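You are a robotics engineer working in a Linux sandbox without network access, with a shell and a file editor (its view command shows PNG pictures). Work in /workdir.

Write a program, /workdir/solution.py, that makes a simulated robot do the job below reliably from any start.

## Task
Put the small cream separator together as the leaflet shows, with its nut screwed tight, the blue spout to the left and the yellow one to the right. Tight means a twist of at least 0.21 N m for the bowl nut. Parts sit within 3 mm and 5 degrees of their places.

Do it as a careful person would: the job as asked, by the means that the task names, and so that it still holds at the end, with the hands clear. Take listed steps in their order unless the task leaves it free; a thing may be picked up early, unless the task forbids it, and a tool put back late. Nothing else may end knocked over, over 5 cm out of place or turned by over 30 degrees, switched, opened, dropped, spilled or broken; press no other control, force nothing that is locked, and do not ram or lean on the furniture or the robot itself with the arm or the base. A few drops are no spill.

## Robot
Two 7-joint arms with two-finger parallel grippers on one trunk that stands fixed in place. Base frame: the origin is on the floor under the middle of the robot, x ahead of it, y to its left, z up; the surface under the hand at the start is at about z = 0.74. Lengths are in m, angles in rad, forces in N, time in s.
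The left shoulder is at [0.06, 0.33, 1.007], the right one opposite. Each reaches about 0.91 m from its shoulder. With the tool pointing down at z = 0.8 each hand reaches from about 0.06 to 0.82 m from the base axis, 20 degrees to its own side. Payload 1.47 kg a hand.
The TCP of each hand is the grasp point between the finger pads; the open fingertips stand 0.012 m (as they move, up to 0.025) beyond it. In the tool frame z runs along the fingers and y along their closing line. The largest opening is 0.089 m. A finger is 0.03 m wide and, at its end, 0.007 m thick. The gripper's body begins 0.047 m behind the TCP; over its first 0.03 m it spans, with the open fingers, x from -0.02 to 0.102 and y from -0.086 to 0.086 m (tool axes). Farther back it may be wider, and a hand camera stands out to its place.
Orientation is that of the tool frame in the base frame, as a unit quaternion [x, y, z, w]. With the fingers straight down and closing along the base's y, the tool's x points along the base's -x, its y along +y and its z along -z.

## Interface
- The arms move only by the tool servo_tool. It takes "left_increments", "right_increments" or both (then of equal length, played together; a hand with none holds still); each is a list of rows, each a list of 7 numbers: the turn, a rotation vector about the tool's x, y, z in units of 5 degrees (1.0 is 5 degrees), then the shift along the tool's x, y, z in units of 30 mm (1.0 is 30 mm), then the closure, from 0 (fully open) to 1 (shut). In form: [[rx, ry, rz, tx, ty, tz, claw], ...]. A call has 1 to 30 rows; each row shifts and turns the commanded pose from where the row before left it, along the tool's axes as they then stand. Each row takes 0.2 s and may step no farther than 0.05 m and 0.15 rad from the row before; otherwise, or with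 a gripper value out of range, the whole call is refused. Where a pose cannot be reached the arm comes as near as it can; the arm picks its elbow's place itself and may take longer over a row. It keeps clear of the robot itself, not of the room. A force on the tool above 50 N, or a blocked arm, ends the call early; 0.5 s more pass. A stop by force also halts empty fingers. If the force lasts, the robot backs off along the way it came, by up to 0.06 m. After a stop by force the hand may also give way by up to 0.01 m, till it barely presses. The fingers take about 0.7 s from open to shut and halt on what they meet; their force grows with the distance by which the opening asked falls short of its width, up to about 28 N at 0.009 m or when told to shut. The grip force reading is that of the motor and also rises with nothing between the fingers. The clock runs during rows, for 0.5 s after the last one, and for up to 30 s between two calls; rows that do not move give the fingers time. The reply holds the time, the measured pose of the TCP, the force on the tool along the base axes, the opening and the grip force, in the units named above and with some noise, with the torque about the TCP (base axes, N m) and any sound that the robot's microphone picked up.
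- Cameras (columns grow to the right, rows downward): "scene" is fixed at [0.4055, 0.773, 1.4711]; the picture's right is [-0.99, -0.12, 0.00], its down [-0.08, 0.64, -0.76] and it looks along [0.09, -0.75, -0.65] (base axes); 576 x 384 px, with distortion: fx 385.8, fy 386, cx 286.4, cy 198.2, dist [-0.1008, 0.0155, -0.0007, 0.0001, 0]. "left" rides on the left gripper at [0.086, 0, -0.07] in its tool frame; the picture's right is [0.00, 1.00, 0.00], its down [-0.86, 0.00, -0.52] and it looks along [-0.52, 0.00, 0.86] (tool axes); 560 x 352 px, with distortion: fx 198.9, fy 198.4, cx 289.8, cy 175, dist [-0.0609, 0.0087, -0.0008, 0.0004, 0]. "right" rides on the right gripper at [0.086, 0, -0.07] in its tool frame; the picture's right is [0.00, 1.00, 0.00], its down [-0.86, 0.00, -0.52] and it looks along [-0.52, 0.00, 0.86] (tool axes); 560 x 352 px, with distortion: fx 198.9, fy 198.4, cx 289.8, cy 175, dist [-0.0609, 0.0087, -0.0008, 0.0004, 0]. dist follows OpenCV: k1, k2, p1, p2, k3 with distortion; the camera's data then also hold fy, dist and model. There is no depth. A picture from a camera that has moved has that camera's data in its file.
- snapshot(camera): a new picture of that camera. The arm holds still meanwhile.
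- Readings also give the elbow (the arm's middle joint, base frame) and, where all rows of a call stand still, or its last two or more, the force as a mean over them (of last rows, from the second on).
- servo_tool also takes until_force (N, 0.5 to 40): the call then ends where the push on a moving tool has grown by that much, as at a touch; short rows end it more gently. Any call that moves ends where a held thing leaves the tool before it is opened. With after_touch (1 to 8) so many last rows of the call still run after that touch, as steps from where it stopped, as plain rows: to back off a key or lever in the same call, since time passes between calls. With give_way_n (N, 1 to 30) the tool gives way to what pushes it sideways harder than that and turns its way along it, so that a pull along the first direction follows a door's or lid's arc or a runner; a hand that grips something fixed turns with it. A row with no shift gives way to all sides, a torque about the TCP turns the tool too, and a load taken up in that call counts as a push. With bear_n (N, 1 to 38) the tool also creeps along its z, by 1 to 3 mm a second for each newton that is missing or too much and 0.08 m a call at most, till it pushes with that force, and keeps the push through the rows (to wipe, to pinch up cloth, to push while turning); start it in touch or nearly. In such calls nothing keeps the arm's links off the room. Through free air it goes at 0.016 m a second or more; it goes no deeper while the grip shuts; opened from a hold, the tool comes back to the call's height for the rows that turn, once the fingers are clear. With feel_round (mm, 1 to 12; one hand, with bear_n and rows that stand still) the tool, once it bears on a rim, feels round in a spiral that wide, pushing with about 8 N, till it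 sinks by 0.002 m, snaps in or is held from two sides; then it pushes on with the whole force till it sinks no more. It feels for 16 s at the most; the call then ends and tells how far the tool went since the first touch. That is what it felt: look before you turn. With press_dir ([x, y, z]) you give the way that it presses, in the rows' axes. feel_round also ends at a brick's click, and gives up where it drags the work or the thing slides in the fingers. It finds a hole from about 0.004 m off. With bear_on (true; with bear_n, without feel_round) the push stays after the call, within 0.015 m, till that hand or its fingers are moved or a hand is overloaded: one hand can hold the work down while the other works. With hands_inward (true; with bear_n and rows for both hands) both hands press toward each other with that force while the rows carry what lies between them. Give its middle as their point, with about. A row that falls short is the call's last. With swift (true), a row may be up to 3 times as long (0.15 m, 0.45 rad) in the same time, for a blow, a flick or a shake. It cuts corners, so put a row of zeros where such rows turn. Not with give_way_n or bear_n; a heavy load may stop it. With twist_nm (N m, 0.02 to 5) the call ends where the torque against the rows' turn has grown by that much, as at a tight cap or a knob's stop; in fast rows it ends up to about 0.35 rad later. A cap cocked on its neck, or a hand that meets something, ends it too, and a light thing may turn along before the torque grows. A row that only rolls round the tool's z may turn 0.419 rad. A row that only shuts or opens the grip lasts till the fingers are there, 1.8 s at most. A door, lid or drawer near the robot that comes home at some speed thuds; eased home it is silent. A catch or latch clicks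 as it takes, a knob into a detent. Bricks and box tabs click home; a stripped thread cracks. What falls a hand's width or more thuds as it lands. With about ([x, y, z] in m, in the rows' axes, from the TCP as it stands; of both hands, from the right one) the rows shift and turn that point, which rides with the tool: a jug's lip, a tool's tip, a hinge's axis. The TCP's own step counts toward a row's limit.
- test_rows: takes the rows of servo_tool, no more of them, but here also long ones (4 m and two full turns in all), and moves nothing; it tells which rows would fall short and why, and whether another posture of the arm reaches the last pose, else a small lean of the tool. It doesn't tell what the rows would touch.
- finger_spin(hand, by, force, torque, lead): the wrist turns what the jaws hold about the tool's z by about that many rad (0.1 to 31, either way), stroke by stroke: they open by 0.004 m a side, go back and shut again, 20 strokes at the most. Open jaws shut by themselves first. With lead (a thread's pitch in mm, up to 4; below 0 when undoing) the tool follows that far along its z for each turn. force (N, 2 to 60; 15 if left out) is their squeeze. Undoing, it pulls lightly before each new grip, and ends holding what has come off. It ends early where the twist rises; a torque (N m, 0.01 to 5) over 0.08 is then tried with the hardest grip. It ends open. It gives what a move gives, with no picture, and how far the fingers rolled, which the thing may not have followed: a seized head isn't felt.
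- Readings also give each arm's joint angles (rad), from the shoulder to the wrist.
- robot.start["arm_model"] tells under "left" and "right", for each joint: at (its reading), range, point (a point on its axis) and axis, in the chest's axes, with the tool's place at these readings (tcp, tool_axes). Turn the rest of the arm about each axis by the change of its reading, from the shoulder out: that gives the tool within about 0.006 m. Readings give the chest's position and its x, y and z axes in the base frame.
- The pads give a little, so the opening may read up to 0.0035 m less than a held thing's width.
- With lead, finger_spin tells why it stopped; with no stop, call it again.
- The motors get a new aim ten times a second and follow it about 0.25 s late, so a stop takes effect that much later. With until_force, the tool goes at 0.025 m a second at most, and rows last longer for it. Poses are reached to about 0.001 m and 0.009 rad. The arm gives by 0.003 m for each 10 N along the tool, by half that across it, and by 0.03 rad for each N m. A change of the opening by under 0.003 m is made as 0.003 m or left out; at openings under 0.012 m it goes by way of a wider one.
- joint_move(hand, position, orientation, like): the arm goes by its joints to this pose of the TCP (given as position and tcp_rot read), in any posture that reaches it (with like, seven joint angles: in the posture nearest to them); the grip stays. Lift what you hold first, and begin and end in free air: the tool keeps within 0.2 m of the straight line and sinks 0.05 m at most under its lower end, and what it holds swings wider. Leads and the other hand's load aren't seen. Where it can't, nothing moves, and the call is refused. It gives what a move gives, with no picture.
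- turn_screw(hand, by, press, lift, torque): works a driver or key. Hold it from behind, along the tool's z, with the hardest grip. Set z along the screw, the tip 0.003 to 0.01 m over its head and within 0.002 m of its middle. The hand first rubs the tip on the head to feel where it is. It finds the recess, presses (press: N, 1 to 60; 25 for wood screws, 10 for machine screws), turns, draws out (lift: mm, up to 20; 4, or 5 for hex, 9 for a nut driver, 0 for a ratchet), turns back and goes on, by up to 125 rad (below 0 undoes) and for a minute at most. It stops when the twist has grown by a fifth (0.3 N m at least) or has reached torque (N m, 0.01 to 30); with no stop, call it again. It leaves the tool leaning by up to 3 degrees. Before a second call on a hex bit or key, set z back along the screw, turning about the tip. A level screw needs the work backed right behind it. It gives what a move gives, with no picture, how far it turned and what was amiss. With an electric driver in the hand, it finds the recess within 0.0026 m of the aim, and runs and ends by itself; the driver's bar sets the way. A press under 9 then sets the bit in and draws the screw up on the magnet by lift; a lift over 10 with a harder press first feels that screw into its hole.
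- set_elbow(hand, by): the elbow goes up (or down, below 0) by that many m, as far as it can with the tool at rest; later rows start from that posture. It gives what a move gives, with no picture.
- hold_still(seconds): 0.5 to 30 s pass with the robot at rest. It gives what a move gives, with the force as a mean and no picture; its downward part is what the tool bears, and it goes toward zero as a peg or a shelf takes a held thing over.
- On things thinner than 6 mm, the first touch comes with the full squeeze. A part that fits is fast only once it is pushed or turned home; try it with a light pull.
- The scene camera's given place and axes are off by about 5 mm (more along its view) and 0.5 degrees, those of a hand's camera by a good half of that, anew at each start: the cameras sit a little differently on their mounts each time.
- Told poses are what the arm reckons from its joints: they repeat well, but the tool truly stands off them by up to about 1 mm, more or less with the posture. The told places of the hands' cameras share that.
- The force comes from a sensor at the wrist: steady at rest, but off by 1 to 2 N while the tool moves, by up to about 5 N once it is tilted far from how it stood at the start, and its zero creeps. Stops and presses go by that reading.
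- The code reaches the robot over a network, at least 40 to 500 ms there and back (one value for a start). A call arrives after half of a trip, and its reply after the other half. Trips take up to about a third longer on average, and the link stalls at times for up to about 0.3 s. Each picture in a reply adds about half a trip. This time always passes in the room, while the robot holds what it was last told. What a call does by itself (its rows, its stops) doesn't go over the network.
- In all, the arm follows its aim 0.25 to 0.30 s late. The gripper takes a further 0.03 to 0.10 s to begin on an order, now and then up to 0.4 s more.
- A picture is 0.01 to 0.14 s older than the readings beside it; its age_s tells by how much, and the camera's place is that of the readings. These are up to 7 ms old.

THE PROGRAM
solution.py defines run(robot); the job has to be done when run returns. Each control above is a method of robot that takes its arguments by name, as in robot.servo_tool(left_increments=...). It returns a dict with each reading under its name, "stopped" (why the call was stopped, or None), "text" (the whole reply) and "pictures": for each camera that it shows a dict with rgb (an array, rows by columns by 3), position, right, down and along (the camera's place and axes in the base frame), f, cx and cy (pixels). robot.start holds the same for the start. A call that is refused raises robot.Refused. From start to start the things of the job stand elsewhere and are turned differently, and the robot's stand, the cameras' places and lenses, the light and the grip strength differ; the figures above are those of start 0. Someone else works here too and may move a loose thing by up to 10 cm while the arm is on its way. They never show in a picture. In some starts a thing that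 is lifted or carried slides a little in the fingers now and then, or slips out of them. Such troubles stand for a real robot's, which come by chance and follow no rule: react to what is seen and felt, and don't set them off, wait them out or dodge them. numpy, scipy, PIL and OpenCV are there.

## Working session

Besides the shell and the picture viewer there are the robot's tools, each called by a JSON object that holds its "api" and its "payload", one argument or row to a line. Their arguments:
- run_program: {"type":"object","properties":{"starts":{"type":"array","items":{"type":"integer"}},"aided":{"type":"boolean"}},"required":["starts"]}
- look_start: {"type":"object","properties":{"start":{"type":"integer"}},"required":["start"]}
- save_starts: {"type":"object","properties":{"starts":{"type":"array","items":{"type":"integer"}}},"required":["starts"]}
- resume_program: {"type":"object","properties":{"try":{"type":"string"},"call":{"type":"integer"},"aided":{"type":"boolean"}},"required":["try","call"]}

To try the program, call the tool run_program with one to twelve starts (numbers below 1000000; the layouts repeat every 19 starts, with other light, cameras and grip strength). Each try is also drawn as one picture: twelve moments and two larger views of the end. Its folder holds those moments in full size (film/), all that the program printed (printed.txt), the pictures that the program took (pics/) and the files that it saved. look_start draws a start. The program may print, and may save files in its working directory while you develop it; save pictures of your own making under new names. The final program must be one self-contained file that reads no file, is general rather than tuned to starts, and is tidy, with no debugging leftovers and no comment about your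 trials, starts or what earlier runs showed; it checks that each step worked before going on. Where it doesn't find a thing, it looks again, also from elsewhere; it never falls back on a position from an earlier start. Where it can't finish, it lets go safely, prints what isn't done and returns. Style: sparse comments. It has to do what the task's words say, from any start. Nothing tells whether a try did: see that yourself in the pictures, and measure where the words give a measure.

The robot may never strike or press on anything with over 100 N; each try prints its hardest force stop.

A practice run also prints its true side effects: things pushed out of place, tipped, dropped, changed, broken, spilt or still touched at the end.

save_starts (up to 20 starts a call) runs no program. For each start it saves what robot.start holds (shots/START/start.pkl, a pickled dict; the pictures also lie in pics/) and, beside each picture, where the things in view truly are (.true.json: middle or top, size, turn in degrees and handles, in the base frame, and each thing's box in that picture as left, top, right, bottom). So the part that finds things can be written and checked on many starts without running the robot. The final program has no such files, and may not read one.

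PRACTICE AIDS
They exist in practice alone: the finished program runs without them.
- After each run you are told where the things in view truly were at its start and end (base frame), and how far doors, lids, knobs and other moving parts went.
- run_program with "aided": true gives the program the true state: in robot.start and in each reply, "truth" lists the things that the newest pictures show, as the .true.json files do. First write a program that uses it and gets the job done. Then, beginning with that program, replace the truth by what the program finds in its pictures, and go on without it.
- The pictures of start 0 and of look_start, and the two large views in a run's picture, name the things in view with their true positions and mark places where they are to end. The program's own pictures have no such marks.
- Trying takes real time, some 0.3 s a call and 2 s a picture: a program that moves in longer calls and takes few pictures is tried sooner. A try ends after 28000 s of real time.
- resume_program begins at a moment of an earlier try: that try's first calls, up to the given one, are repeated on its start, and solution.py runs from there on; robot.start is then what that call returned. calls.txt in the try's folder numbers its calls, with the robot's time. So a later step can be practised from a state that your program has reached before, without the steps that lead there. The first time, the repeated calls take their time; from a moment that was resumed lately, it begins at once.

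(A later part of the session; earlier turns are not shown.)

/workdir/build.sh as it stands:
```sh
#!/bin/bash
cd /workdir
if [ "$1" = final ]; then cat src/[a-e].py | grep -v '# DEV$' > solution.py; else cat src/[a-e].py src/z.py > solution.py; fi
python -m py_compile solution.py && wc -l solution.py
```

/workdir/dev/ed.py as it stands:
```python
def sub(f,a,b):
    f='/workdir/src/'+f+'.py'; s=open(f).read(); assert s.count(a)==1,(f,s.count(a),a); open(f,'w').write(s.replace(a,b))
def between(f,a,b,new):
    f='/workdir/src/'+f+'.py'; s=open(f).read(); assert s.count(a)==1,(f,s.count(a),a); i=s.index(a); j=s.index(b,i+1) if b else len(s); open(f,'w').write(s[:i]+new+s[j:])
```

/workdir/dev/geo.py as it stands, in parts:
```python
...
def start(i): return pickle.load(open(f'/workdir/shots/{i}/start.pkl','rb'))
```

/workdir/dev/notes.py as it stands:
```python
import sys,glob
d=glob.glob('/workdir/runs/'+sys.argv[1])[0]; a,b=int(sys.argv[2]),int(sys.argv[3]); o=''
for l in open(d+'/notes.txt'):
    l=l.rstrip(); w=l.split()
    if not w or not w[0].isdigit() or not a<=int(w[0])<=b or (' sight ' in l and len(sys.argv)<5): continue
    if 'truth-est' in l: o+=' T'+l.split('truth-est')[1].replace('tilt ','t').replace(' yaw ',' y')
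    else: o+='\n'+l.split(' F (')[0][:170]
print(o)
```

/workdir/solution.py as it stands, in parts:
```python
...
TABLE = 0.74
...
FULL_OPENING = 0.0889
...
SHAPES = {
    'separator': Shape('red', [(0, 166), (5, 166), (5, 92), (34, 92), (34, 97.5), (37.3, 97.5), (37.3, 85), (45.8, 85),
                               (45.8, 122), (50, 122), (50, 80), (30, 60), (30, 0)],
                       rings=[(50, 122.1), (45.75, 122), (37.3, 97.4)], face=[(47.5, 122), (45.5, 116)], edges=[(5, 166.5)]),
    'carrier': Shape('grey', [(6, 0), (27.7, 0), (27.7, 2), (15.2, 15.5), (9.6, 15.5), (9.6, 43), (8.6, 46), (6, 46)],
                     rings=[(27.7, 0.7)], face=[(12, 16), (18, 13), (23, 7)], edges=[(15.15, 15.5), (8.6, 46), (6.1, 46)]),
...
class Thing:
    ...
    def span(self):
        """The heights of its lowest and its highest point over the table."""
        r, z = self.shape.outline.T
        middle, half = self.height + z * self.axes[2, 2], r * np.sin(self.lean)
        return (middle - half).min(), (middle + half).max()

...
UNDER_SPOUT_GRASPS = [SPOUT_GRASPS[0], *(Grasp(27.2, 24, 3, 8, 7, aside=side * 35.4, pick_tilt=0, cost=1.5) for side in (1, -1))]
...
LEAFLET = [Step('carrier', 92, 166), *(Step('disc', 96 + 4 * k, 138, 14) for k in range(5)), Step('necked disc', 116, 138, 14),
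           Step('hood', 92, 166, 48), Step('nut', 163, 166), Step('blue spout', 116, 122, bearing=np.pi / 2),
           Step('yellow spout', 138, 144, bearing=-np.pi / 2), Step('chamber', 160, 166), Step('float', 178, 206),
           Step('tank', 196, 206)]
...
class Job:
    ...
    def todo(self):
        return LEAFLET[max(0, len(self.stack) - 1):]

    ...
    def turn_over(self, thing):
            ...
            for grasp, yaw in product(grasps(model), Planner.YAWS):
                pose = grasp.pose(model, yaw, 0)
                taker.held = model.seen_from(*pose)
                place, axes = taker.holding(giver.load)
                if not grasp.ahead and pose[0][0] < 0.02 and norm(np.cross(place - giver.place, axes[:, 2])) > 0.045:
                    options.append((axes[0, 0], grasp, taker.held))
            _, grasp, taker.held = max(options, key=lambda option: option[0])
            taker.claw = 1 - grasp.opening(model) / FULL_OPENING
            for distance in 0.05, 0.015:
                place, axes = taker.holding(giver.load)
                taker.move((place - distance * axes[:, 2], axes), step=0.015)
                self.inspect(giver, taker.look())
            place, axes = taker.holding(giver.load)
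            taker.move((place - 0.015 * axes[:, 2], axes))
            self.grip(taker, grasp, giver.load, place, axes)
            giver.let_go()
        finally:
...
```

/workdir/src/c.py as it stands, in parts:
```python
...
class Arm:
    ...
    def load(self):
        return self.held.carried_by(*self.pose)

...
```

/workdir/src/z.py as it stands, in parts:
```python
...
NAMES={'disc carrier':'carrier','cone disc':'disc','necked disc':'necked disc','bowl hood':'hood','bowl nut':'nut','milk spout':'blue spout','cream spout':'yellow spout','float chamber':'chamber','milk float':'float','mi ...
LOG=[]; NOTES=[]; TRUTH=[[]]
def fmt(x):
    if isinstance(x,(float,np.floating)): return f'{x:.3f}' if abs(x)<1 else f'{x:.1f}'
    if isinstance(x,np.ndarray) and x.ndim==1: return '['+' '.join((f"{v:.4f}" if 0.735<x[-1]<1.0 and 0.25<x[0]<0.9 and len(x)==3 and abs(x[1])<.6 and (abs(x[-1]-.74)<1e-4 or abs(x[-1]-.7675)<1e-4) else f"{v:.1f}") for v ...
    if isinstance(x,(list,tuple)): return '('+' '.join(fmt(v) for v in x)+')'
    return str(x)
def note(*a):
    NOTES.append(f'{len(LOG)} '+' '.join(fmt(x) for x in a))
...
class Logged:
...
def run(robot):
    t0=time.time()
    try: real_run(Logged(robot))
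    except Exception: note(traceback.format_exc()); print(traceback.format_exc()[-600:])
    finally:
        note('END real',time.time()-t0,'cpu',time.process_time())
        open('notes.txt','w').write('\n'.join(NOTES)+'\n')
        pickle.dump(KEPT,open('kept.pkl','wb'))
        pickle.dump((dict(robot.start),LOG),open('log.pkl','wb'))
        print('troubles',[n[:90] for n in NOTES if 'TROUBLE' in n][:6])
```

```bash
cd /workdir; for s in 1 3 4; do echo "=== $s"; python dev/notes.py 028_start$s 43 460 | grep -vE " (down|bearing) " | cut -c1-200 | grep -vE "chamber|float"; done
```

```text
=== 1

46 confirm blue spout ([0.6345 -0.1297 0.7400] [0.3 0.0 0.0] 154.3 0.672) T [0.9 0.4 0.0] t0 y154.0
49 closed 0.005 0.005 d [-0.3 -0.5 -0.6]
65 closed 0.027 0.027 d [0.1 -1.0 0.2]
73 TROUBLE flipped (None None)
88 STOCK 14 of 14 ((milk spout (0.584 0.423 0.754) 180))
93 confirm blue spout ([0.6 0.4 0.8] [-0.4 -0.8 0.0] -100.0 0.651) T [0.4 0.4 0.0] t180 y-100.0
96 closed 0.000 0.027 d [-0.0 0.3 -0.3]
97 TROUBLE the fingers missed the blue spout (None None)
112 STOCK 14 of 14 ((milk spout (0.640 0.484 0.754) 180))
117 confirm blue spout ([0.6 0.5 0.8] [-0.4 -0.6 0.0] -96.7 0.582) T [0.2 0.9 0.0] t180 y-97.0
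120 closed 0.016 0.016 d [-0.0 -0.4 -0.0]
121 STOPPED stopped in row 8 (left hand): the held thing left the tool; the commanded pose is now the measured one
121 TROUBLE the blue spout slipped out of the fingers (stopped in row 8 (left hand): the held thing left the tool; the commanded pose is now the measured one None)
136 STOCK 14 of 14 ((milk spout (0.641 0.491 0.754) 180))
141 confirm blue spout ([0.6 0.5 0.8] [-0.7 -1.1 0.0] -96.9 0.578) T [0.5 0.7 0.0] t180 y-97.0
144 closed 0.016 0.016 d [0.5 0.7 -0.2]
154 inspect [67.8 -0.9 3.5] change [0.6 -0.9 2.2] rot [-2.0 -1.3 0.0] 0.554 T [0.6 1.1 1.0] t89 y178.0
157 inspect [68.0 -0.5 3.6] change [0.1 0.4 0.1] rot [-0.0 0.1 -0.0] 0.554 T [0.5 1.2 0.7] t89 y178.0
160 closed 0.005 0.005 d [-0.2 0.4 0.1]
168 PLAN blue spout left cost 1.1 tilt 0.000 yaw 60.0 aside 0.000 [0.5 -0.0 0.9] clock 452.6
173 confirm blue spout ([0.3183 0.0003 0.7400] [-0.1 0.6 0.0] -120.0 0.613) T [0.6 0.3 0.0] t0 y-120.0
176 closed 0.016 0.016 d [-0.1 -0.3 -0.2]
181 inspect [68.1 0.2 30.1] change [-0.2 0.2 -0.9] rot [0.0 -0.0 0.0] 0.596 T [-0.2 0.6 -0.7] t0 y90.0
184 seat blue spout 0 offset [0.4 0.1 0.0] touched True gap [0.4 -0.4 0.9] T [-0.2 -0.2 -0.9] t0 y90.0
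191 after blue spout [0.9 -0.7 1.1] lean 1.3 turn 0 0.669
195 confirm yellow spout ([0.3911 -0.1960 0.7400] [0.3 -1.0 0.0] 115.5 0.671) T [0.3 0.6 0.0] t0 y116.0
198 closed 0.016 0.016 d [0.3 -0.3 -0.7]
214 closed 0.027 0.027 d [0.0 -0.1 -0.5]
222 TROUBLE flipped (None None)
245 after blue spout [0.3 -0.5 -0.5] lean 0.498 turn 0 0.681
245 STOCK 13 of 13 ((cream spout (0.330 -0.137 0.754) 180))
248 confirm yellow spout ([0.3 -0.1 0.8] [-0.3 -1.6 0.0] -138.4 0.684) T [0.5 -0.0 0.0] t180 y-140.0
251 closed 0.016 0.016 d [0.7 0.1 -0.2]
261 inspect [68.4 -0.6 5.7] change [0.9 -0.6 4.9] rot [1.7 -3.6 -0.1] 0.446 T [-0.3 -0.8 -0.6] t88 y-176.0
264 inspect [68.3 -0.8 5.9] change [-0.2 -0.2 0.2] rot [-0.0 -0.0 -0.0] 0.442 T [-0.1 -1.0 -0.8] t88 y-176.0
267 closed 0.005 0.005 d [-0.6 -0.6 -0.1]
275 PLAN yellow spout right cost 0.997 tilt 0.000 yaw 300.0 aside 0.000 [0.5 -0.0 0.9] clock 713.7
280 confirm yellow spout ([0.3193 -0.0910 0.7400] [-0.4 0.9 0.0] 120.0 0.690) T [0.5 -0.6 0.0] t0 y120.0
283 closed 0.016 0.016 d [0.9 -0.1 -0.0]
288 inspect [67.4 0.1 29.3] change [-0.2 0.1 -1.6] rot [0.2 -0.4 -0.0] 0.633 T [0.1 0.3 -0.6] t0 y-90.0
294 seat yellow spout 0 offset [0.1 -0.0 0.0] touched True gap [0.0 -0.2 0.3] T [0.2 0.0 -0.6] t1 y-90.0
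301 after yellow spout [-0.5 -0.2 0.3] lean 0.421 turn 0 0.670
308 closed 0.052 0.052 d [-0.3 0.2 -0.1]
313 inspect [0.6 -0.0 47.3] change [0.3 -0.0 0.4] rot [0.2 1.7 0.0] 0.564 T [0.7 0.2 0.1] t0 y154.0
330 closed 0.013 0.013 d [-0.2 -0.1 -0.5]
335 inspect [0.0 0.2 41.2] change [-0.1 0.2 -1.4] rot [0.0 -1.1 0.0] 0.180 T [0.8 0.3 -0.8] t0 y-145.0
350 confirm tank ([0.5654 -0.2943 0.7400] [-0.4 0.4 0.0] 0.000 0.566) T [1.6 0.3 0.0] t0 y8.0
353 closed 0.004 0.006 d [0.1 -0.1 -0.6]
370 closed 0.060 0.058 d [0.3 -0.4 -0.0]
378 TROUBLE flipped (None None)
393 STOCK 10 of 10 ((milk tank (0.320 -0.030 0.772) 180))
398 confirm tank ([0.3 -0.0 0.8] [-0.6 0.2 0.0] 0.000 0.346) T [-0.7 -0.4 0.0] t180 y-44.0
401 closed 0.060 0.058 d [-0.3 -0.7 -0.8]
412 inspect [-2.5 -1.2 12.7] change [-3.2 -1.2 1.2] rot [0.6 0.7 -0.0] 0.385 T [-0.3 -0.2 -0.7] t90 y-174.0
415 inspect [-1.6 -2.5 14.0] change [0.9 -1.3 1.3] rot [-0.1 -1.1 0.0] 0.339 T [-0.6 -1.5 -1.9] t90 y-174.0
418 closed 0.006 0.006 d [0.3 -1.2 -0.2]
426 PLAN tank right cost 0.000 tilt 0.000 yaw 30.0 aside -0.062 [0.5 -0.0 0.9] clock 1047.3
431 confirm tank ([0.3198 -0.1201 0.7400] [0.2 0.4 0.0] -20.0 0.618) T [1.2 0.1 0.0] t0 y28.0
434 closed 0.004 0.006 d [0.6 -0.9 -0.6]
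439 inspect [-0.3 -62.3 72.6] change [0.1 0.2 0.4] rot [-0.7 0.0 -0.0] 0.534 T [0.7 0.3 -0.2] t1 y28.0
444 seat tank 0 offset [0.0 0.0 0.0] touched True gap [0.3 0.8 -0.3] T [1.0 -0.0 0.3] t1 y27.0
451 after tank [0.5 1.6 -0.1] lean 0.182 turn 0 0.677 T [0.0 -0.1 0.1] t0 y28.0
451 Traceback (most recent call last):
453 END real 1257.9 cpu 166.6
=== 3

46 confirm blue spout ([0.7472 -0.0635 0.7400] [0.7 0.6 0.0] 23.9 0.661) T [-1.1 0.2 0.0] t0 y24.0
49 closed 0.005 0.005 d [-0.6 -0.5 -1.1]
51 STOPPED stopped in row 5 (right hand): the held thing left the tool; the commanded pose is now the measured one
51 TROUBLE the blue spout slipped out of the fingers (None stopped in row 5 (right hand): the held thing left the tool; the commanded pose is now the measured one)
66 STOCK 14 of 14 ()
66 PLAN blue spout right cost 3.0 tilt 15.0 yaw 0.000 aside -0.046 [0.6 -0.0 0.9] clock 136.3
72 confirm blue spout ([0.7473 -0.0683 0.7400] [0.4 0.6 0.0] 22.7 0.662) T [-0.4 0.6 0.0] t0 y22.0
75 closed 0.005 0.005 d [0.1 0.1 -1.8]
80 inspect [-5.6 -46.5 42.5] change [0.3 -0.2 -2.8] rot [0.8 0.1 -0.1] 0.544 T [-0.4 -0.2 0.1] t1 y91.0
86 seat blue spout 0 offset [0.3 0.4 0.0] touched False gap [0.2 -0.4 0.2] T [-0.5 0.0 -0.2] t0 y91.0
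93 after blue spout [-0.1 -0.3 -0.5] lean 0.637 turn 0 0.701
97 confirm yellow spout ([0.5853 -0.1371 0.7400] [0.1 -0.0 0.0] -149.1 0.646) T [0.0 0.3 0.0] t0 y-149.0
100 closed 0.015 0.016 d [0.1 -0.6 -0.7]
116 closed 0.038 0.027 d [-1.1 -1.3 0.4]
119 TROUBLE the fingers missed the yellow spout (None None)
147 after blue spout [0.1 -0.1 -0.6] lean 0.560 turn 0 0.679
147 STOCK 13 of 13 ((cream spout (0.479 -0.152 0.754) 180))
150 confirm yellow spout ([0.5 -0.1 0.8] [1.3 0.7 0.0] -153.4 0.695) T [-0.6 0.3 0.0] t180 y-154.0
153 closed 0.015 0.016 d [-0.1 0.0 -0.7]
163 inspect [68.0 0.2 0.7] change [-0.1 0.2 0.2] rot [1.1 -1.6 0.0] 0.445 T [0.4 0.6 -0.8] t88 y-178.0
166 inspect [68.5 0.2 0.6] change [0.5 -0.0 -0.1] rot [0.2 -0.2 -0.0] 0.429 T [-0.1 0.7 -0.8] t88 y-178.0
169 closed 0.005 0.005 d [0.0 -0.5 0.1]
177 PLAN yellow spout right cost 0.852 tilt 0.000 yaw 320.0 aside 0.000 [0.6 -0.0 0.9] clock 393.4
182 confirm yellow spout ([0.4706 -0.0910 0.7400] [0.6 0.7 0.0] 140.0 0.664) T [0.2 0.3 0.0] t0 y143.0
185 closed 0.016 0.016 d [-0.2 0.3 -0.1]
190 inspect [68.4 0.2 31.4] change [0.0 0.2 0.2] rot [1.1 -0.2 -0.0] 0.643 T [-1.3 0.2 0.3] t0 y-90.0
193 seat yellow spout 0 offset [0.5 0.6 0.0] touched True gap [0.1 -0.8 0.1] T [-0.6 0.1 -0.3] t1 y-90.0
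200 after yellow spout [-0.2 0.3 -0.0] lean 0.636 turn 0 0.649
207 closed 0.052 0.052 d [0.2 -0.2 0.4]
212 inspect [-5.8 0.3 50.2] change [0.8 0.3 3.3] rot [0.0 3.7 0.0] 0.553 T [0.2 0.4 2.4] t0 y-9.0
232 closed 0.013 0.013 d [-0.0 -1.0 0.3]
248 closed 0.013 0.013 d [0.7 -0.9 0.3]
253 inspect [-0.6 0.1 42.9] change [-0.6 0.1 1.0] rot [-0.0 -2.4 0.0] 0.166 T [-0.8 0.8 -0.4] t1 y18.0
267 confirm tank ([0.7455 -0.3414 0.7400] [-0.1 0.6 0.0] 0.000 0.616) T [-0.5 0.4 0.0] t0 y-146.0
270 closed 0.006 0.006 d [0.1 -0.0 -0.9]
287 closed 0.060 0.058 d [0.2 -0.9 1.0]
295 TROUBLE flipped (None None)
310 STOCK 10 of 10 ((milk tank (0.470 -0.148 0.772) 180))
315 confirm tank ([0.5 -0.1 0.8] [-1.3 1.0 0.0] 0.000 0.363) T [2.0 -0.7 0.0] t180 y46.0
318 closed 0.060 0.058 d [0.7 -0.1 -0.7]
329 inspect [1.6 -0.3 11.4] change [2.1 -0.3 -0.2] rot [0.0 0.2 0.0] 0.406 T [0.4 -0.4 -1.0] t90 y177.0
332 inspect [1.4 -1.0 11.3] change [-0.2 -0.7 -0.1] rot [-0.1 0.1 0.0] 0.451 T [0.5 0.5 -0.4] t90 y177.0
335 closed 0.006 0.006 d [-0.4 0.4 -0.1]
343 PLAN tank right cost 0.618 tilt 10.0 yaw 10.0 aside -0.062 [0.6 -0.0 0.9] clock 746.0
347 confirm tank ([0.4998 -0.1508 0.7400] [-0.1 -0.5 0.0] -20.0 0.627) T [-0.8 -0.2 0.0] t0 y-71.0
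350 closed 0.005 0.006 d [0.4 -0.5 -0.3]
355 inspect [-8.9 -61.3 74.1] change [0.6 1.2 2.5] rot [-1.8 0.4 0.0] 0.581 T [-0.4 0.5 -0.5] t2 y-91.0
360 seat tank 0 offset [0.0 0.0 0.0] touched True gap [-0.6 -0.1 -1.4] T [0.1 0.7 1.5] t1 y-91.0
367 after tank [-0.5 1.2 0.1] lean 0.330 turn 0 0.648 T [0.1 -0.2 -0.1] t0 y-90.0
367 Traceback (most recent call last):
369 END real 965.9 cpu 121.8
=== 4

45 confirm blue spout ([0.6351 -0.1771 0.7400] [0.1 -0.4 0.0] 31.9 0.654) T [-0.3 0.6 0.0] t0 y32.0
48 closed 0.005 0.005 d [0.3 -0.0 -0.8]
64 closed 0.027 0.027 d [-0.1 -0.4 -0.4]
72 TROUBLE flipped (None None)
87 STOCK 14 of 14 ((milk spout (0.373 -0.116 0.754) 180))
90 confirm blue spout ([0.4 -0.1 0.8] [0.6 -0.7 0.0] -80.9 0.602) T [-0.8 0.4 0.0] t180 y-80.0
93 closed 0.016 0.016 d [0.9 0.8 -0.4]
103 inspect [67.1 0.4 -0.6] change [-0.2 0.4 -1.6] rot [0.1 0.2 0.0] 0.486 T [0.2 0.8 0.7] t90 y-180.0
106 inspect [67.0 0.1 -0.3] change [-0.2 -0.3 0.3] rot [0.1 0.2 -0.0] 0.450 T [0.3 1.4 0.4] t90 y-180.0
109 closed 0.005 0.005 d [0.3 0.1 -0.4]
117 PLAN blue spout left cost 0.292 tilt 0.000 yaw 340.0 aside 0.000 [0.5 -0.0 0.9] clock 282.8
121 confirm blue spout ([0.4599 0.1487 0.7400] [0.2 -0.1 0.0] 160.0 0.625) T [0.6 0.4 0.0] t0 y160.0
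124 closed 0.016 0.016 d [-0.3 -0.3 -0.8]
129 inspect [68.4 0.2 30.9] change [0.1 0.2 0.5] rot [0.1 -0.7 -0.0] 0.631 T [0.3 0.3 0.2] t0 y90.0
133 seat blue spout 0 offset [-0.4 -0.3 0.0] touched True gap [0.3 -0.1 -0.2] T [0.1 1.0 0.2] t1 y90.0
140 after blue spout [0.1 -0.4 -0.6] lean 0.274 turn 0 0.649
145 confirm yellow spout ([0.4929 -0.1790 0.7400] [0.6 -0.3 0.0] 87.2 0.642) T [-0.3 0.0 0.0] t0 y88.0
148 closed 0.005 0.005 d [0.3 -0.4 -0.5]
164 closed 0.026 0.027 d [-0.1 -0.6 -0.5]
172 TROUBLE flipped (None None)
193 after blue spout [0.8 -0.4 -0.5] lean 0.204 turn 0 0.671
193 STOCK 13 of 13 ((cream spout (0.405 -0.086 0.754) 180))
196 confirm yellow spout ([0.4 -0.1 0.8] [0.3 -0.5 0.0] -81.1 0.631) T [-0.1 -0.6 0.0] t180 y-81.0
199 closed 0.016 0.016 d [-0.2 -0.4 -0.1]
209 inspect [67.7 -0.0 -0.1] change [-0.7 -0.0 -1.1] rot [0.0 0.1 -0.0] 0.470 T [0.8 1.3 0.3] t90 y180.0
212 inspect [67.5 -0.3 -0.4] change [-0.2 -0.3 -0.2] rot [0.1 0.0 -0.0] 0.442 T [1.0 1.5 0.0] t90 y180.0
215 closed 0.005 0.005 d [-0.4 -0.8 0.2]
223 PLAN yellow spout right cost 0.627 tilt 0.000 yaw 340.0 aside 0.000 [0.5 -0.0 0.9] clock 500.4
228 confirm yellow spout ([0.4600 0.1474 0.7400] [-0.2 -1.7 0.0] 160.0 0.664) T [-0.7 0.3 0.0] t0 y159.0
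231 closed 0.016 0.016 d [-0.4 -0.7 -0.4]
236 inspect [68.1 0.2 30.3] change [-0.2 0.2 -0.2] rot [0.5 0.2 -0.0] 0.574 T [-0.8 -0.2 0.1] t0 y-90.0
242 seat yellow spout 0 offset [0.2 0.3 0.0] touched True gap [-0.2 -0.4 0.0] T [0.0 0.8 -0.2] t0 y-90.0
249 after yellow spout [-0.3 -0.1 0.1] lean 0.366 turn 0 0.604
256 closed 0.051 0.052 d [0.4 0.2 -0.2]
261 inspect [-0.1 0.1 47.0] change [0.4 0.1 -0.2] rot [0.1 2.0 0.0] 0.518 T [-0.4 -0.2 -0.1] t0 y-83.0
281 closed 0.013 0.013 d [-0.5 0.4 -0.5]
286 inspect [-0.6 -0.2 43.4] change [-0.6 -0.2 0.8] rot [0.0 1.4 0.0] 0.207 T [0.6 0.6 0.5] t0 y166.0
298 confirm tank ([0.5296 -0.3404 0.7400] [0.2 -0.0 0.0] 0.000 0.626) T [0.4 0.4 0.0] t0 y-9.0
301 closed 0.004 0.006 d [0.2 -0.5 -0.6]
318 closed 0.060 0.058 d [0.6 -0.4 0.9]
326 TROUBLE flipped (None None)
341 STOCK 10 of 10 ((milk tank (0.371 -0.030 0.772) 180))
348 confirm tank ([0.4 -0.0 0.8] [-0.9 0.4 0.0] 0.000 0.370) T [0.3 -1.6 0.0] t180 y-51.0
351 closed 0.060 0.058 d [-0.6 0.5 -0.5]
362 inspect [1.1 0.1 12.4] change [0.4 0.1 0.6] rot [-0.0 0.4 0.0] 0.456 T [-0.3 0.4 0.2] t90 y0.000
365 inspect [1.4 0.0 12.1] change [0.3 -0.0 -0.3] rot [-0.0 -0.4 0.0] 0.518 T [-0.4 0.1 0.2] t90 y0.000
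368 closed 0.004 0.006 d [0.4 -0.0 -0.1]
376 PLAN tank right cost 0.000 tilt 0.000 yaw 30.0 aside -0.062 [0.5 -0.0 0.9] clock 817.2
380 confirm tank ([0.3703 -0.0612 0.7400] [0.5 -0.4 0.0] 0.000 0.634) T [-0.3 0.2 0.0] t0 y51.0
383 closed 0.005 0.006 d [-0.0 -0.0 -0.8]
388 inspect [0.2 -62.6 72.7] change [0.2 -0.1 0.3] rot [-0.2 0.1 -0.0] 0.524 T [-0.1 -0.4 0.3] t0 y51.0
390 seat tank 0 offset [0.0 0.0 0.0] touched True gap [0.2 0.6 -0.4] T [-0.3 0.8 0.4] t0 y51.0
397 after tank [0.3 0.8 0.1] lean 0.053 turn 0 0.666 T [-0.3 0.7 -0.1] t0 y51.0
397 Traceback (most recent call last):
399 END real 1096.4 cpu 121.9
```

```bash
cd /workdir; python - <<'E'
import pickle,numpy as np
s,L=pickle.load(open('runs/028_start3/log.pkl','rb'))
for i in range(98,128):
    n,k,o=L[i]
    if n!='snapshot': print(i+1,n[:5],[ (kk[0],len(v)) for kk,v in k.items() if isinstance(v,list)], o.get('left_grip_width'),o.get('right_grip_width'),o.get('left_force'),o.get('right_force'),o.get('right_position'), o.get('stopped'),'thud' in o['text'])
    else: print(i+1,[(t['name'],t['centre'],t['tilt'],t['yaw']) for t in o.get('truth',[]) if 'cream sp' in t['name']])
E
```

```text
99 servo [('r', 22)] 0.0027 0.0319 [0.0, -0.4, 0.6] [0.4, 0.0, 0.1] [0.5267, -0.1722, 0.7705] None False
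100 servo [('r', 1)] 0.0027 0.0155 [0.2, -0.3, 0.6] [0.3, 0.0, 0.0] [0.5269, -0.1723, 0.7705] None False
101 servo [('r', 8)] 0.0027 0.0155 [0.1, -0.3, 0.6] [0.4, -0.4, -0.6] [0.5267, -0.172, 0.8454] None False
102 servo [('r', 7)] 0.0027 0.0155 [-0.3, -0.4, 0.0] [0.1, 0.1, -0.9] [0.5261, -0.1712, 1.0659] None False
103 servo [('r', 6)] 0.0027 0.0155 [-0.6, -0.2, 0.2] [-0.3, -0.3, -0.6] [0.5597, -0.1695, 1.0658] None False
104 servo [('r', 13)] 0.0027 0.0155 [-0.2, -0.3, 0.1] [-0.5, -0.7, -0.6] [0.5598, -0.1694, 1.0662] None False
105 servo [('r', 5)] 0.0027 0.0155 [-0.1, -0.4, -0.2] [-0.4, -0.2, -0.9] [0.4926, -0.0173, 1.0658] None False
106 servo [('l', 13)] 0.0027 0.0155 [-0.1, -0.4, 0.7] [-0.6, 0.0, -0.7] [0.4924, -0.0172, 1.0659] None False
107 servo [('l', 13)] 0.0027 0.0155 [1.0, 0.6, -0.8] [-0.1, -0.4, -0.7] [0.4923, -0.017, 1.0659] None False
108 servo [('l', 8)] 0.0353 0.0151 [5.1, 9.8, -0.7] [-4.7, -8.8, -0.5] [0.4931, -0.0229, 1.0648] None False
109 hold_ [] 0.0359 0.0151 [3.1, 8.4, 0.2] [-2.7, -7.3, -1.3] [0.4938, -0.0222, 1.0648] None False
110 [('cream spout', [0.537, -0.007, 1.059], 21, -172.0)]
111 servo [('l', 3)] 0.0376 0.0151 [3.4, 4.6, -1.5] [-2.9, -4.0, -0.4] [0.4921, -0.0193, 1.066] None False
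112 hold_ [] 0.0376 0.0151 [2.8, 4.6, -1.2] [-2.7, -3.7, -0.5] [0.4921, -0.0189, 1.0658] None False
113 [('cream spout', [0.535, -0.018, 1.062], 46, 171.0)]
114 servo [('l', 1)] 0.0376 0.0151 [2.7, 4.2, -1.5] [-2.3, -3.3, -0.2] [0.4922, -0.0188, 1.066] None False
115 servo [('l', 7)] 0.0389 0.0155 [3.0, 4.1, -0.6] [-2.4, -3.7, -0.4] [0.4922, -0.0186, 1.0656] None False
116 servo [('l', 1)] 0.0384 0.0155 [3.2, 3.6, -0.6] [-2.4, -3.0, 0.0] [0.4919, -0.0181, 1.0661] None False
117 servo [('l', 1)] 0.0407 0.0155 [3.4, 4.4, -2.4] [-2.8, -4.1, 0.6] [0.4922, -0.0186, 1.0666] None False
118 servo [('r', 18)] 0.0372 0.0155 [1.2, 0.8, -0.9] [0.5, 0.0, -0.5] [0.56, -0.1695, 1.0665] None False
119 servo [('l', 18)] 0.0372 0.0155 [0.3, -0.4, 0.1] [0.2, 0.1, -0.5] [0.5596, -0.1695, 1.0658] None False
120 servo [('l', 14)] 0.0372 0.0155 [0.5, -0.3, 0.1] [-0.1, -0.1, -0.3] [0.5596, -0.1693, 1.0658] None False
121 servo [('r', 9)] 0.0372 0.0155 [0.3, -0.1, -0.2] [0.2, 0.2, -0.2] [0.4349, -0.1733, 0.8406] None False
122 servo [('r', 26)] 0.0372 0.0155 [0.3, -0.2, 0.0] [-0.3, 0.2, 0.9] [0.4355, -0.1731, 0.7754] stopped in row 23 (right hand): the force on the tool changed by as much as was asked; the commanded pose now lies on the row's line, as far along as the tool got False
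123 servo [('r', 1)] 0.0372 0.0225 [0.4, -0.1, 0.0] [0.2, 0.0, 0.3] [0.4355, -0.1742, 0.7755] None False
124 servo [('r', 4)] 0.0372 0.0225 [0.1, -0.5, 0.3] [0.3, 0.0, 0.4] [0.4352, -0.1732, 0.8454] None False
125 servo [('r', 5)] 0.0372 0.0023 [0.2, -0.4, 0.2] [-0.1, 0.1, 0.4] [0.4346, -0.1732, 1.0059] None False
126 servo [('r', 9)] 0.0372 0.0023 [0.3, -0.5, 0.3] [0.1, 0.4, 0.6] [0.6002, -0.372, 1.0065] None False
127 hold_ [] 0.0372 0.0023 [0.2, -0.4, 0.2] [0.0, 0.3, 0.5] [0.6001, -0.3717, 1.0063] None False
128 [('cream spout', [0.479, -0.152, 0.754], 180, -154.0)]
```

```bash
cd /workdir; python - <<'E'
import sys; sys.path.insert(0,'dev')
from ed import *
sub('e',"for distance in 0.05, 0.015:","for distance in 0.08, 0.02:")
E
cat > dev/droptest.py <<'E'

import random
LEAFLET[:] = [LEAFLET[0], replace(LEAFLET[6], seat=96, rim=138, hole=14), *LEAFLET[7:], *LEAFLET[1:6]]
UNDER_SPOUT_GRASPS.pop(0)
DROPS = Counter(); STATE = dict(due=None, job=None, last=None); SEEN = {}
_grip = Job.grip
def grip(self, arm, grasp, thing, place, axes):
    _grip(self, arm, grasp, thing, place, axes)
    STATE['job'] = self; STATE['due'] = None
    if DROPS[thing.name] < NDROP and thing.span[0] < 0.05 and not thing.inverted and axes[2, 2] < -0.5:
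        STATE['due'] = (arm, arm.reply['clock'] + RNG.uniform(1.0, 7.0))
Job.grip = grip
_getattr = Logged.__getattr__
def getattr_(s, n):
    call = _getattr(s, n)
    def wrapped(**k):
        if n == 'servo_tool' and STATE['due']:
            arm, when = STATE['due']; key = arm.side + '_increments'
            if key in k and arm.grasp and len(k) == 1:
                rows = k[key]; i = max(0, int((when - arm.reply['clock']) / 0.2))
                if i < len(rows):
                    STATE['due'] = None; DROPS[arm.held.name] += 1; STATE['last'] = arm.held.name; SEEN.clear()
                    claw = 1 - (arm.opening + 0.012) / FULL_OPENING
                    rows = rows[:i] + [r[:6] + [claw] for r in rows[i:i + 2]]
                    call(**{key: rows}); out = call(**{key: [[0] * 6 + [claw]] * 2 + [[0] * 6 + [1.0]]})
                    note('DROP', arm.held.name, np.array(out[arm.side + '_position']) * 1e3)
                    out['stopped'] = 'dropped'
                    return out
        out = call(**k)
        for t in out.get('truth') or []: SEEN[NAMES.get(t['name'])] = t
        return out
    return wrapped
Logged.__getattr__ = getattr_
_survey = Job.survey
def survey(self, fresh=True):
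    _survey(self, fresh)
    name = STATE['last']; STATE['last'] = None
    if name:
        t = SEEN.get(name); found = [x for x in self.loose if x.name == name]
        msg = f"LANDED {name} {t and (t['centre'], t.get('tilt'))} found {[(fmt(x.foot * 1e3), round(np.degrees(x.lean))) for x in found]}"
        note(msg)
        if not found or not t or t.get('tilt') or abs(t['centre'][2] - TABLE - SHAPES[name].height / 2) > 0.003: print(len(LOG), msg)
        if not found and self.todo[0].name == name:
            self.stack.append(self.stack[-1]); self.loose = [x for x in self.loose if x.name != name]
            if name in ('blue spout', 'yellow spout', 'chamber'): raise LookupError('test over')
Job.survey = survey
_fit = Job.fit_part
def fit_part(self, step):
    if step.name == 'disc': raise LookupError('test over')
    _fit(self, step)
Job.fit_part = fit_part
Job.tighten = lambda self, nut, _t=Job.tighten: _t(self, nut)
_run = run
def run(robot):
    global RNG
    RNG = random.Random(str(robot.start['left_position']) + 'a')
    _run(robot)
    print('drops', sum(DROPS.values()))
NDROP = 1
E
./build.sh; cat dev/droptest.py >> solution.py; sed -i "s/print('troubles',\[n\[:90\] for n in NOTES if 'TROUBLE' in n\]\[:6\])/print('troubles',[n.split(' (')[0].replace('TROUBLE ','') for n in NOTES if 'TROUBLE' in n and 'dropped' not in n][:8])/" solution.py src/z.py; python -m py_compile solution.py
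```

```text
1391 solution.py
```

{"api": "run_program", "payload": {
  "starts": [5,6,7,8,9,10],
  "aided": true
}}

```text
start 5: the program ran to its end; ended at 1367 s after 492 calls; force stops 0; side effects: cs top is still touched; picture: runs/029_start5/film.png
truly, at the start (base frame, m): disc carrier middle [0.441, 0.278, 0.763], turned 132.0 degrees; cone disc middle [0.538, 0.346, 0.776], turned -88.0 degrees; cone disc middle [0.54, 0.261, 0.776], turned -88.0 degrees; cone disc middle [0.543, 0.176, 0.776], turned -88.0 degrees; cone disc middle [0.623, 0.349, 0.776], turned -88.0 degrees; cone disc middle [0.625, 0.264, 0.776], turned -88.0 degrees; necked disc middle [0.628, 0.179, 0.783], turned -88.0 degrees; bowl hood middle [0.732, 0.264, 0.771], turned -50.0 degrees; milk spout middle [0.651, -0.146, 0.754], turned -109.0 degrees; cream spout middle [0.457, -0.04, 0.754], turned 116.0 degrees; float chamber middle [0.438, -0.275, 0.763], turned 113.0 degrees; milk float middle [0.709, 0.122, 0.753], turned 30.0 degrees; milk tank middle [0.651, -0.33, 0.772], turned -77.0 degrees; bowl nut middle [0.603, 0.447, 0.746], turned 79.0 degrees; drying board middle [0.583, 0.262, 0.764], turned -88.0 degrees
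truly, at the end (base frame, m): disc carrier middle [0.541, 0.055, 0.869], turned 129.0 degrees; cone disc middle [0.538, 0.346, 0.776], turned -88.0 degrees; cone disc middle [0.54, 0.261, 0.776], turned -88.0 degrees; cone disc middle [0.543, 0.176, 0.776], turned -88.0 degrees; cone disc middle [0.623, 0.349, 0.776], turned -88.0 degrees; cone disc middle [0.625, 0.264, 0.776], turned -88.0 degrees; necked disc middle [0.244, 0.48, 1.045], turned -72.0 degrees; bowl hood middle [0.732, 0.264, 0.771], turned -50.0 degrees; milk spout middle [0.651, -0.146, 0.754], turned -109.0 degrees; cream spout middle [0.457, -0.04, 0.754], turned 116.0 degrees; float chamber middle [0.438, -0.275, 0.763], turned 113.0 degrees; milk float middle [0.709, 0.122, 0.753], turned 30.0 degrees; milk tank middle [0.651, -0.33, 0.772], turned -77.0 degrees; bowl nut middle [0.603, 0.447, 0.746], turned 79.0 degrees
truly, parts that move: small separator crank turns from 0 (shut) to 360 (open) degrees: 0 at the start, 0 to 0 on the way, 0 at the end
121 LANDED carrier ([0.541, 0.054, 0.869], 63) found []
155 LANDED necked disc ([0.577, 0.049, 0.882], 23) found [('[574.6 49.4 842.2]', 1)]
Stopped because the necked disc is nowhere to be seen. Not done: necked disc, hood, nut, blue spout, yellow spout, chamber, float, tank, disc, disc, disc, disc, disc.
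troubles ['155 reseat necked disc', '159 the fingers met something over the necked disc', '226 the necked disc is nowhere to be seen', '292 the necked disc is nowhere to be seen', '358 the necked disc is nowhere to be seen', '424 the necked disc is nowhere to be seen', '490 the necked disc is nowhere to be seen']
drops 2

start 6: the program ran to its end; ended at 1134 s after 469 calls; force stops 0; side effects: none; picture: runs/029_start6/film.png
truly, at the start (base frame, m): disc carrier middle [0.529, 0.32, 0.763], turned -171.0 degrees; cone disc middle [0.642, 0.478, 0.776], turned -98.0 degrees; cone disc middle [0.629, 0.394, 0.776], turned -98.0 degrees; cone disc middle [0.617, 0.309, 0.776], turned -98.0 degrees; cone disc middle [0.726, 0.465, 0.776], turned -98.0 degrees; cone disc middle [0.713, 0.381, 0.776], turned -98.0 degrees; necked disc middle [0.701, 0.297, 0.783], turned -98.0 degrees; bowl hood middle [0.459, 0.454, 0.771], turned -155.0 degrees; milk spout middle [0.719, -0.113, 0.754], turned -58.0 degrees; cream spout middle [0.532, -0.042, 0.754], turned -155.0 degrees; float chamber middle [0.481, -0.198, 0.763], turned 92.0 degrees; milk float middle [0.725, 0.031, 0.753], turned 11.0 degrees; milk tank middle [0.71, -0.3, 0.772], turned -167.0 degrees; bowl nut middle [0.49, 0.211, 0.746], turned -37.0 degrees
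truly, at the end (base frame, m): disc carrier middle [0.67, 0.109, 0.87], turned 168.0 degrees; cone disc middle [0.642, 0.478, 0.776], turned -98.0 degrees; cone disc middle [0.629, 0.394, 0.776], turned -98.0 degrees; cone disc middle [0.617, 0.309, 0.776], turned -98.0 degrees; cone disc middle [0.726, 0.465, 0.776], turned -98.0 degrees; cone disc middle [0.713, 0.381, 0.776], turned -98.0 degrees; necked disc middle [0.5, 0.069, 0.755], turned -137.0 degrees; bowl hood middle [0.459, 0.454, 0.771], turned -155.0 degrees; milk spout middle [0.719, -0.113, 0.754], turned -58.0 degrees; cream spout middle [0.532, -0.042, 0.754], turned -155.0 degrees; float chamber middle [0.481, -0.198, 0.763], turned 92.0 degrees; milk float middle [0.725, 0.031, 0.753], turned 11.0 degrees; milk tank middle [0.71, -0.3, 0.772], turned -167.0 degrees; bowl nut middle [0.49, 0.211, 0.746], turned -37.0 degrees
truly, parts that move: small separator crank turns from 0 (shut) to 360 (open) degrees: 0 at the start, 0 to 0 on the way, 0 at the end
124 LANDED carrier ([0.67, 0.109, 0.87], 47) found []
148 LANDED necked disc ([0.7, 0.297, 0.783], 0) found [('[699.6 296.9 767.5]', 0)]
Stopped because the necked disc does not go home. Not done: necked disc, hood, nut, blue spout, yellow spout, chamber, float, tank, disc, disc, disc, disc, disc.
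troubles ['182 the necked disc does not go home', '206 the necked disc has been moved', '253 the necked disc does not go home', '307 the left arm did not get there: out of reach', '358 the necked disc does not go home', '412 the necked disc does not go home', '463 the necked disc does not go home']
drops 2

start 7: the program ran to its end; ended at 1099 s after 465 calls; force stops 0; side effects: cs cream on the floor; cs cream was dropped, not set down; cs skim was dropped, not set down; cs nut was dropped, not set down; picture: runs/029_start7/film.png
truly, at the start (base frame, m): disc carrier middle [0.333, 0.206, 0.763], turned -173.0 degrees; cone disc middle [0.47, 0.312, 0.776], turned -87.0 degrees; cone disc middle [0.474, 0.227, 0.776], turned -87.0 degrees; cone disc middle [0.477, 0.142, 0.776], turned -87.0 degrees; cone disc middle [0.555, 0.316, 0.776], turned -87.0 degrees; cone disc middle [0.558, 0.231, 0.776], turned -87.0 degrees; necked disc middle [0.562, 0.146, 0.783], turned -87.0 degrees; bowl hood middle [0.302, 0.033, 0.771], turned 51.0 degrees; milk spout middle [0.567, -0.096, 0.754], turned -120.0 degrees; cream spout middle [0.327, -0.159, 0.754], turned 80.0 degrees; float chamber middle [0.396, -0.362, 0.763], turned 14.0 degrees; milk float middle [0.331, 0.352, 0.753], turned -142.0 degrees; milk tank middle [0.652, -0.301, 0.772], turned 171.0 degrees; bowl nut middle [0.392, 0.122, 0.746], turned -32.0 degrees; small separator crank middle [0.515, 0.0, 0.771], turned to 0.0 degrees (shut 0.0, open 360.0)
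truly, at the end (base frame, m): disc carrier middle [0.346, 0.13, 0.763], turned -161.0 degrees; cone disc middle [0.47, 0.312, 0.776], turned -87.0 degrees; cone disc middle [0.474, 0.227, 0.776], turned -87.0 degrees; cone disc middle [0.477, 0.142, 0.776], turned -87.0 degrees; cone disc middle [0.555, 0.316, 0.776], turned -87.0 degrees; cone disc middle [0.558, 0.231, 0.776], turned -87.0 degrees; bowl hood middle [0.431, -0.001, 0.866], turned 50.0 degrees; milk spout middle [0.43, 0.025, 0.87], turned 90.0 degrees; float chamber middle [0.396, -0.362, 0.763], turned 14.0 degrees; milk float middle [0.331, 0.352, 0.753], turned -142.0 degrees; milk tank middle [0.652, -0.301, 0.772], turned 171.0 degrees; bowl nut middle [0.396, 0.116, 0.755], turned 4.0 degrees
truly, parts that move: small separator crank turns from 0 (shut) to 360 (open) degrees: 0 at the start, 0 to 0 on the way, 0 at the end
119 LANDED carrier ([0.36, 0.138, 0.77], 18) found []
155 LANDED necked disc ([0.434, 0.001, 0.847], 0) found [('[434.3 0.9 830.8]', 0)]
212 LANDED hood ([0.431, -0.001, 0.866], 4) found [('[431.9 -3.5 835.2]', 4)]
334 LANDED nut ([0.396, 0.116, 0.755], 90) found []
463 LANDED yellow spout ([0.294, -0.511, 0.014], 0) found []
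Stopped because test over. Not done: chamber, float, tank, disc, disc, disc, disc, disc.
troubles ['155 reseat necked disc', '219 the fingers met something over the nut', '241 the fingers met something over the nut']
drops 6

start 8: the program ran to its end; ended at 1436 s after 601 calls; force stops 0; side effects: cs tank on the floor; cs cream was dropped, not set down; cs hood was dropped, not set down; cs chamber was dropped, not set down; picture: runs/029_start8/film.png
truly, at the start (base frame, m): disc carrier middle [0.671, 0.123, 0.763], turned 152.0 degrees; cone disc middle [0.61, 0.391, 0.776], turned -90.0 degrees; cone disc middle [0.61, 0.306, 0.776], turned -90.0 degrees; cone disc middle [0.609, 0.221, 0.776], turned -90.0 degrees; cone disc middle [0.695, 0.391, 0.776], turned -90.0 degrees; cone disc middle [0.695, 0.306, 0.776], turned -90.0 degrees; necked disc middle [0.694, 0.221, 0.783], turned -90.0 degrees; bowl hood middle [0.386, 0.364, 0.771], turned -138.0 degrees; milk spout middle [0.648, -0.091, 0.754], turned 172.0 degrees; cream spout middle [0.412, -0.121, 0.754], turned -109.0 degrees; float chamber middle [0.447, -0.384, 0.763], turned 41.0 degrees; milk float middle [0.413, 0.062, 0.753], turned 62.0 degrees; milk tank middle [0.709, -0.328, 0.772], turned -163.0 degrees; bowl nut middle [0.392, 0.177, 0.746], turned -149.0 degrees
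truly, at the end (base frame, m): disc carrier middle [0.742, 0.244, 0.772], turned 150.0 degrees; cone disc middle [0.61, 0.391, 0.776], turned -90.0 degrees; cone disc middle [0.61, 0.306, 0.776], turned -90.0 degrees; cone disc middle [0.609, 0.221, 0.776], turned -90.0 degrees; cone disc middle [0.695, 0.391, 0.776], turned -90.0 degrees; cone disc middle [0.695, 0.306, 0.776], turned -90.0 degrees; milk spout middle [0.531, 0.075, 0.87], turned 91.0 degrees; cream spout middle [0.533, 0.023, 0.892], turned -88.0 degrees; float chamber middle [0.534, 0.049, 0.923], turned 69.0 degrees; milk float middle [0.534, 0.05, 0.931], turned 41.0 degrees; milk tank middle [0.126, 0.277, 0.032], turned -26.0 degrees
truly, parts that move: small separator crank turns from 0 (shut) to 360 (open) degrees: 0 at the start, 0 to 5.6 on the way, 5.6 at the end
122 LANDED carrier ([0.745, 0.248, 0.775], 41) found []
146 LANDED necked disc ([0.694, 0.219, 0.783], 0) found [('[694.2 218.4 767.5]', 0)]
599 LANDED tank ([0.126, 0.277, 0.032], 0) found []
Stopped because test over. Not done: disc, disc, disc, disc, disc.
troubles []
drops 9

start 9: the program ran to its end; ended at 1254 s after 527 calls; force stops 0; side effects: none; picture: runs/029_start9/film.png
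truly, at the start (base frame, m): disc carrier middle [0.404, 0.183, 0.763], turned -18.0 degrees; cone disc middle [0.583, 0.339, 0.776], turned -114.0 degrees; cone disc middle [0.548, 0.261, 0.776], turned -114.0 degrees; cone disc middle [0.513, 0.184, 0.776], turned -114.0 degrees; cone disc middle [0.66, 0.304, 0.776], turned -114.0 degrees; cone disc middle [0.625, 0.226, 0.776], turned -114.0 degrees; necked disc middle [0.59, 0.149, 0.783], turned -114.0 degrees; bowl hood middle [0.405, 0.291, 0.771], turned -119.0 degrees; milk spout middle [0.707, -0.138, 0.754], turned 129.0 degrees; cream spout middle [0.495, -0.209, 0.754], turned 36.0 degrees; float chamber middle [0.483, -0.43, 0.763], turned -39.0 degrees; milk float middle [0.465, 0.057, 0.753], turned -26.0 degrees; milk tank middle [0.72, -0.377, 0.772], turned -155.0 degrees; bowl nut middle [0.445, 0.449, 0.746], turned 97.0 degrees
truly, at the end (base frame, m): cone disc middle [0.583, 0.339, 0.776], turned -114.0 degrees; cone disc middle [0.548, 0.261, 0.776], turned -114.0 degrees; cone disc middle [0.513, 0.184, 0.776], turned -114.0 degrees; cone disc middle [0.66, 0.304, 0.776], turned -114.0 degrees; cone disc middle [0.625, 0.226, 0.776], turned -114.0 degrees; milk spout middle [0.581, 0.026, 0.87], turned 90.0 degrees; cream spout middle [0.581, -0.026, 0.892], turned -89.0 degrees; float chamber middle [0.581, 0.0, 0.923], turned -20.0 degrees; milk float middle [0.581, -0.001, 0.931], turned -31.0 degrees; milk tank middle [0.581, 0.0, 0.968], turned -159.0 degrees
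truly, parts that move: small separator crank turns from 0 (shut) to 360 (open) degrees: 0 at the start, 0 to 0 on the way, 0 at the end
80 LANDED carrier ([0.581, 0.0, 0.855], 0) found [('[579.8 0.5 829.0]', 2)]
117 LANDED necked disc ([0.58, -0.001, 0.851], 0) found [('[580.3 -0.2 835.6]', 1)]
274 LANDED blue spout ([0.578, 0.031, 0.877], 7) found [('[580.0 6.8 859.5]', 6)]
329 LANDED yellow spout ([0.453, -0.123, 0.754], 180) found [('[426.2 -120.8 768.0]', 180)]
477 LANDED float ([0.581, -0.001, 0.931], 0) found [('[581.4 -0.7 919.5]', 1)]
Stopped because test over. Not done: disc, disc, disc, disc, disc.
troubles ['274 reseat blue spout']
drops 9

start 10: the program ran to its end; ended at 1338 s after 563 calls; force stops 0; side effects: cs tank on the floor; cs hood was dropped, not set down; cs tank was dropped, not set down; cs skim was dropped, not set down; cs chamber was dropped, not set down; picture: runs/029_start10/film.png
truly, at the start (base frame, m): disc carrier middle [0.396, 0.065, 0.763], turned 30.0 degrees; cone disc middle [0.607, 0.38, 0.776], turned -114.0 degrees; cone disc middle [0.572, 0.303, 0.776], turned -114.0 degrees; cone disc middle [0.537, 0.225, 0.776], turned -114.0 degrees; cone disc middle [0.685, 0.345, 0.776], turned -114.0 degrees; cone disc middle [0.65, 0.268, 0.776], turned -114.0 degrees; necked disc middle [0.615, 0.19, 0.783], turned -114.0 degrees; bowl hood middle [0.376, 0.456, 0.771], turned -91.0 degrees; milk spout middle [0.646, -0.059, 0.754], turned -66.0 degrees; cream spout middle [0.467, -0.082, 0.754], turned 180.0 degrees; float chamber middle [0.456, -0.255, 0.763], turned 64.0 degrees; milk float middle [0.346, -0.027, 0.753], turned -64.0 degrees; milk tank middle [0.715, -0.263, 0.772],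 turned 83.0 degrees; bowl nut middle [0.367, 0.317, 0.746], turned 4.0 degrees; small separator crank middle [0.615, 0.05, 0.771], turned to 0.0 degrees (shut 0.0, open 360.0)
truly, at the end (base frame, m): cone disc middle [0.607, 0.38, 0.776], turned -114.0 degrees; cone disc middle [0.572, 0.303, 0.776], turned -114.0 degrees; cone disc middle [0.537, 0.225, 0.776], turned -114.0 degrees; cone disc middle [0.685, 0.345, 0.776], turned -114.0 degrees; cone disc middle [0.65, 0.268, 0.776], turned -114.0 degrees; milk spout middle [0.531, 0.076, 0.87], turned 91.0 degrees; cream spout middle [0.532, 0.024, 0.892], turned -91.0 degrees; float chamber middle [0.533, 0.05, 0.923], turned 78.0 degrees; milk float middle [0.532, 0.048, 0.931], turned -59.0 degrees; milk tank middle [-0.017, -0.508, 0.044], turned -169.0 degrees
truly, parts that move: small separator crank turns from 0 (shut) to 360 (open) degrees: 0 at the start, 0 to 1.6 on the way, 1.6 at the end
129 LANDED necked disc ([0.53, 0.049, 0.851], 0) found [('[530.2 49.3 835.4]', 0)]
561 LANDED tank ([-0.017, -0.508, 0.044], 45) found []
Stopped because test over. Not done: disc, disc, disc, disc, disc.
troubles []
drops 9
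```

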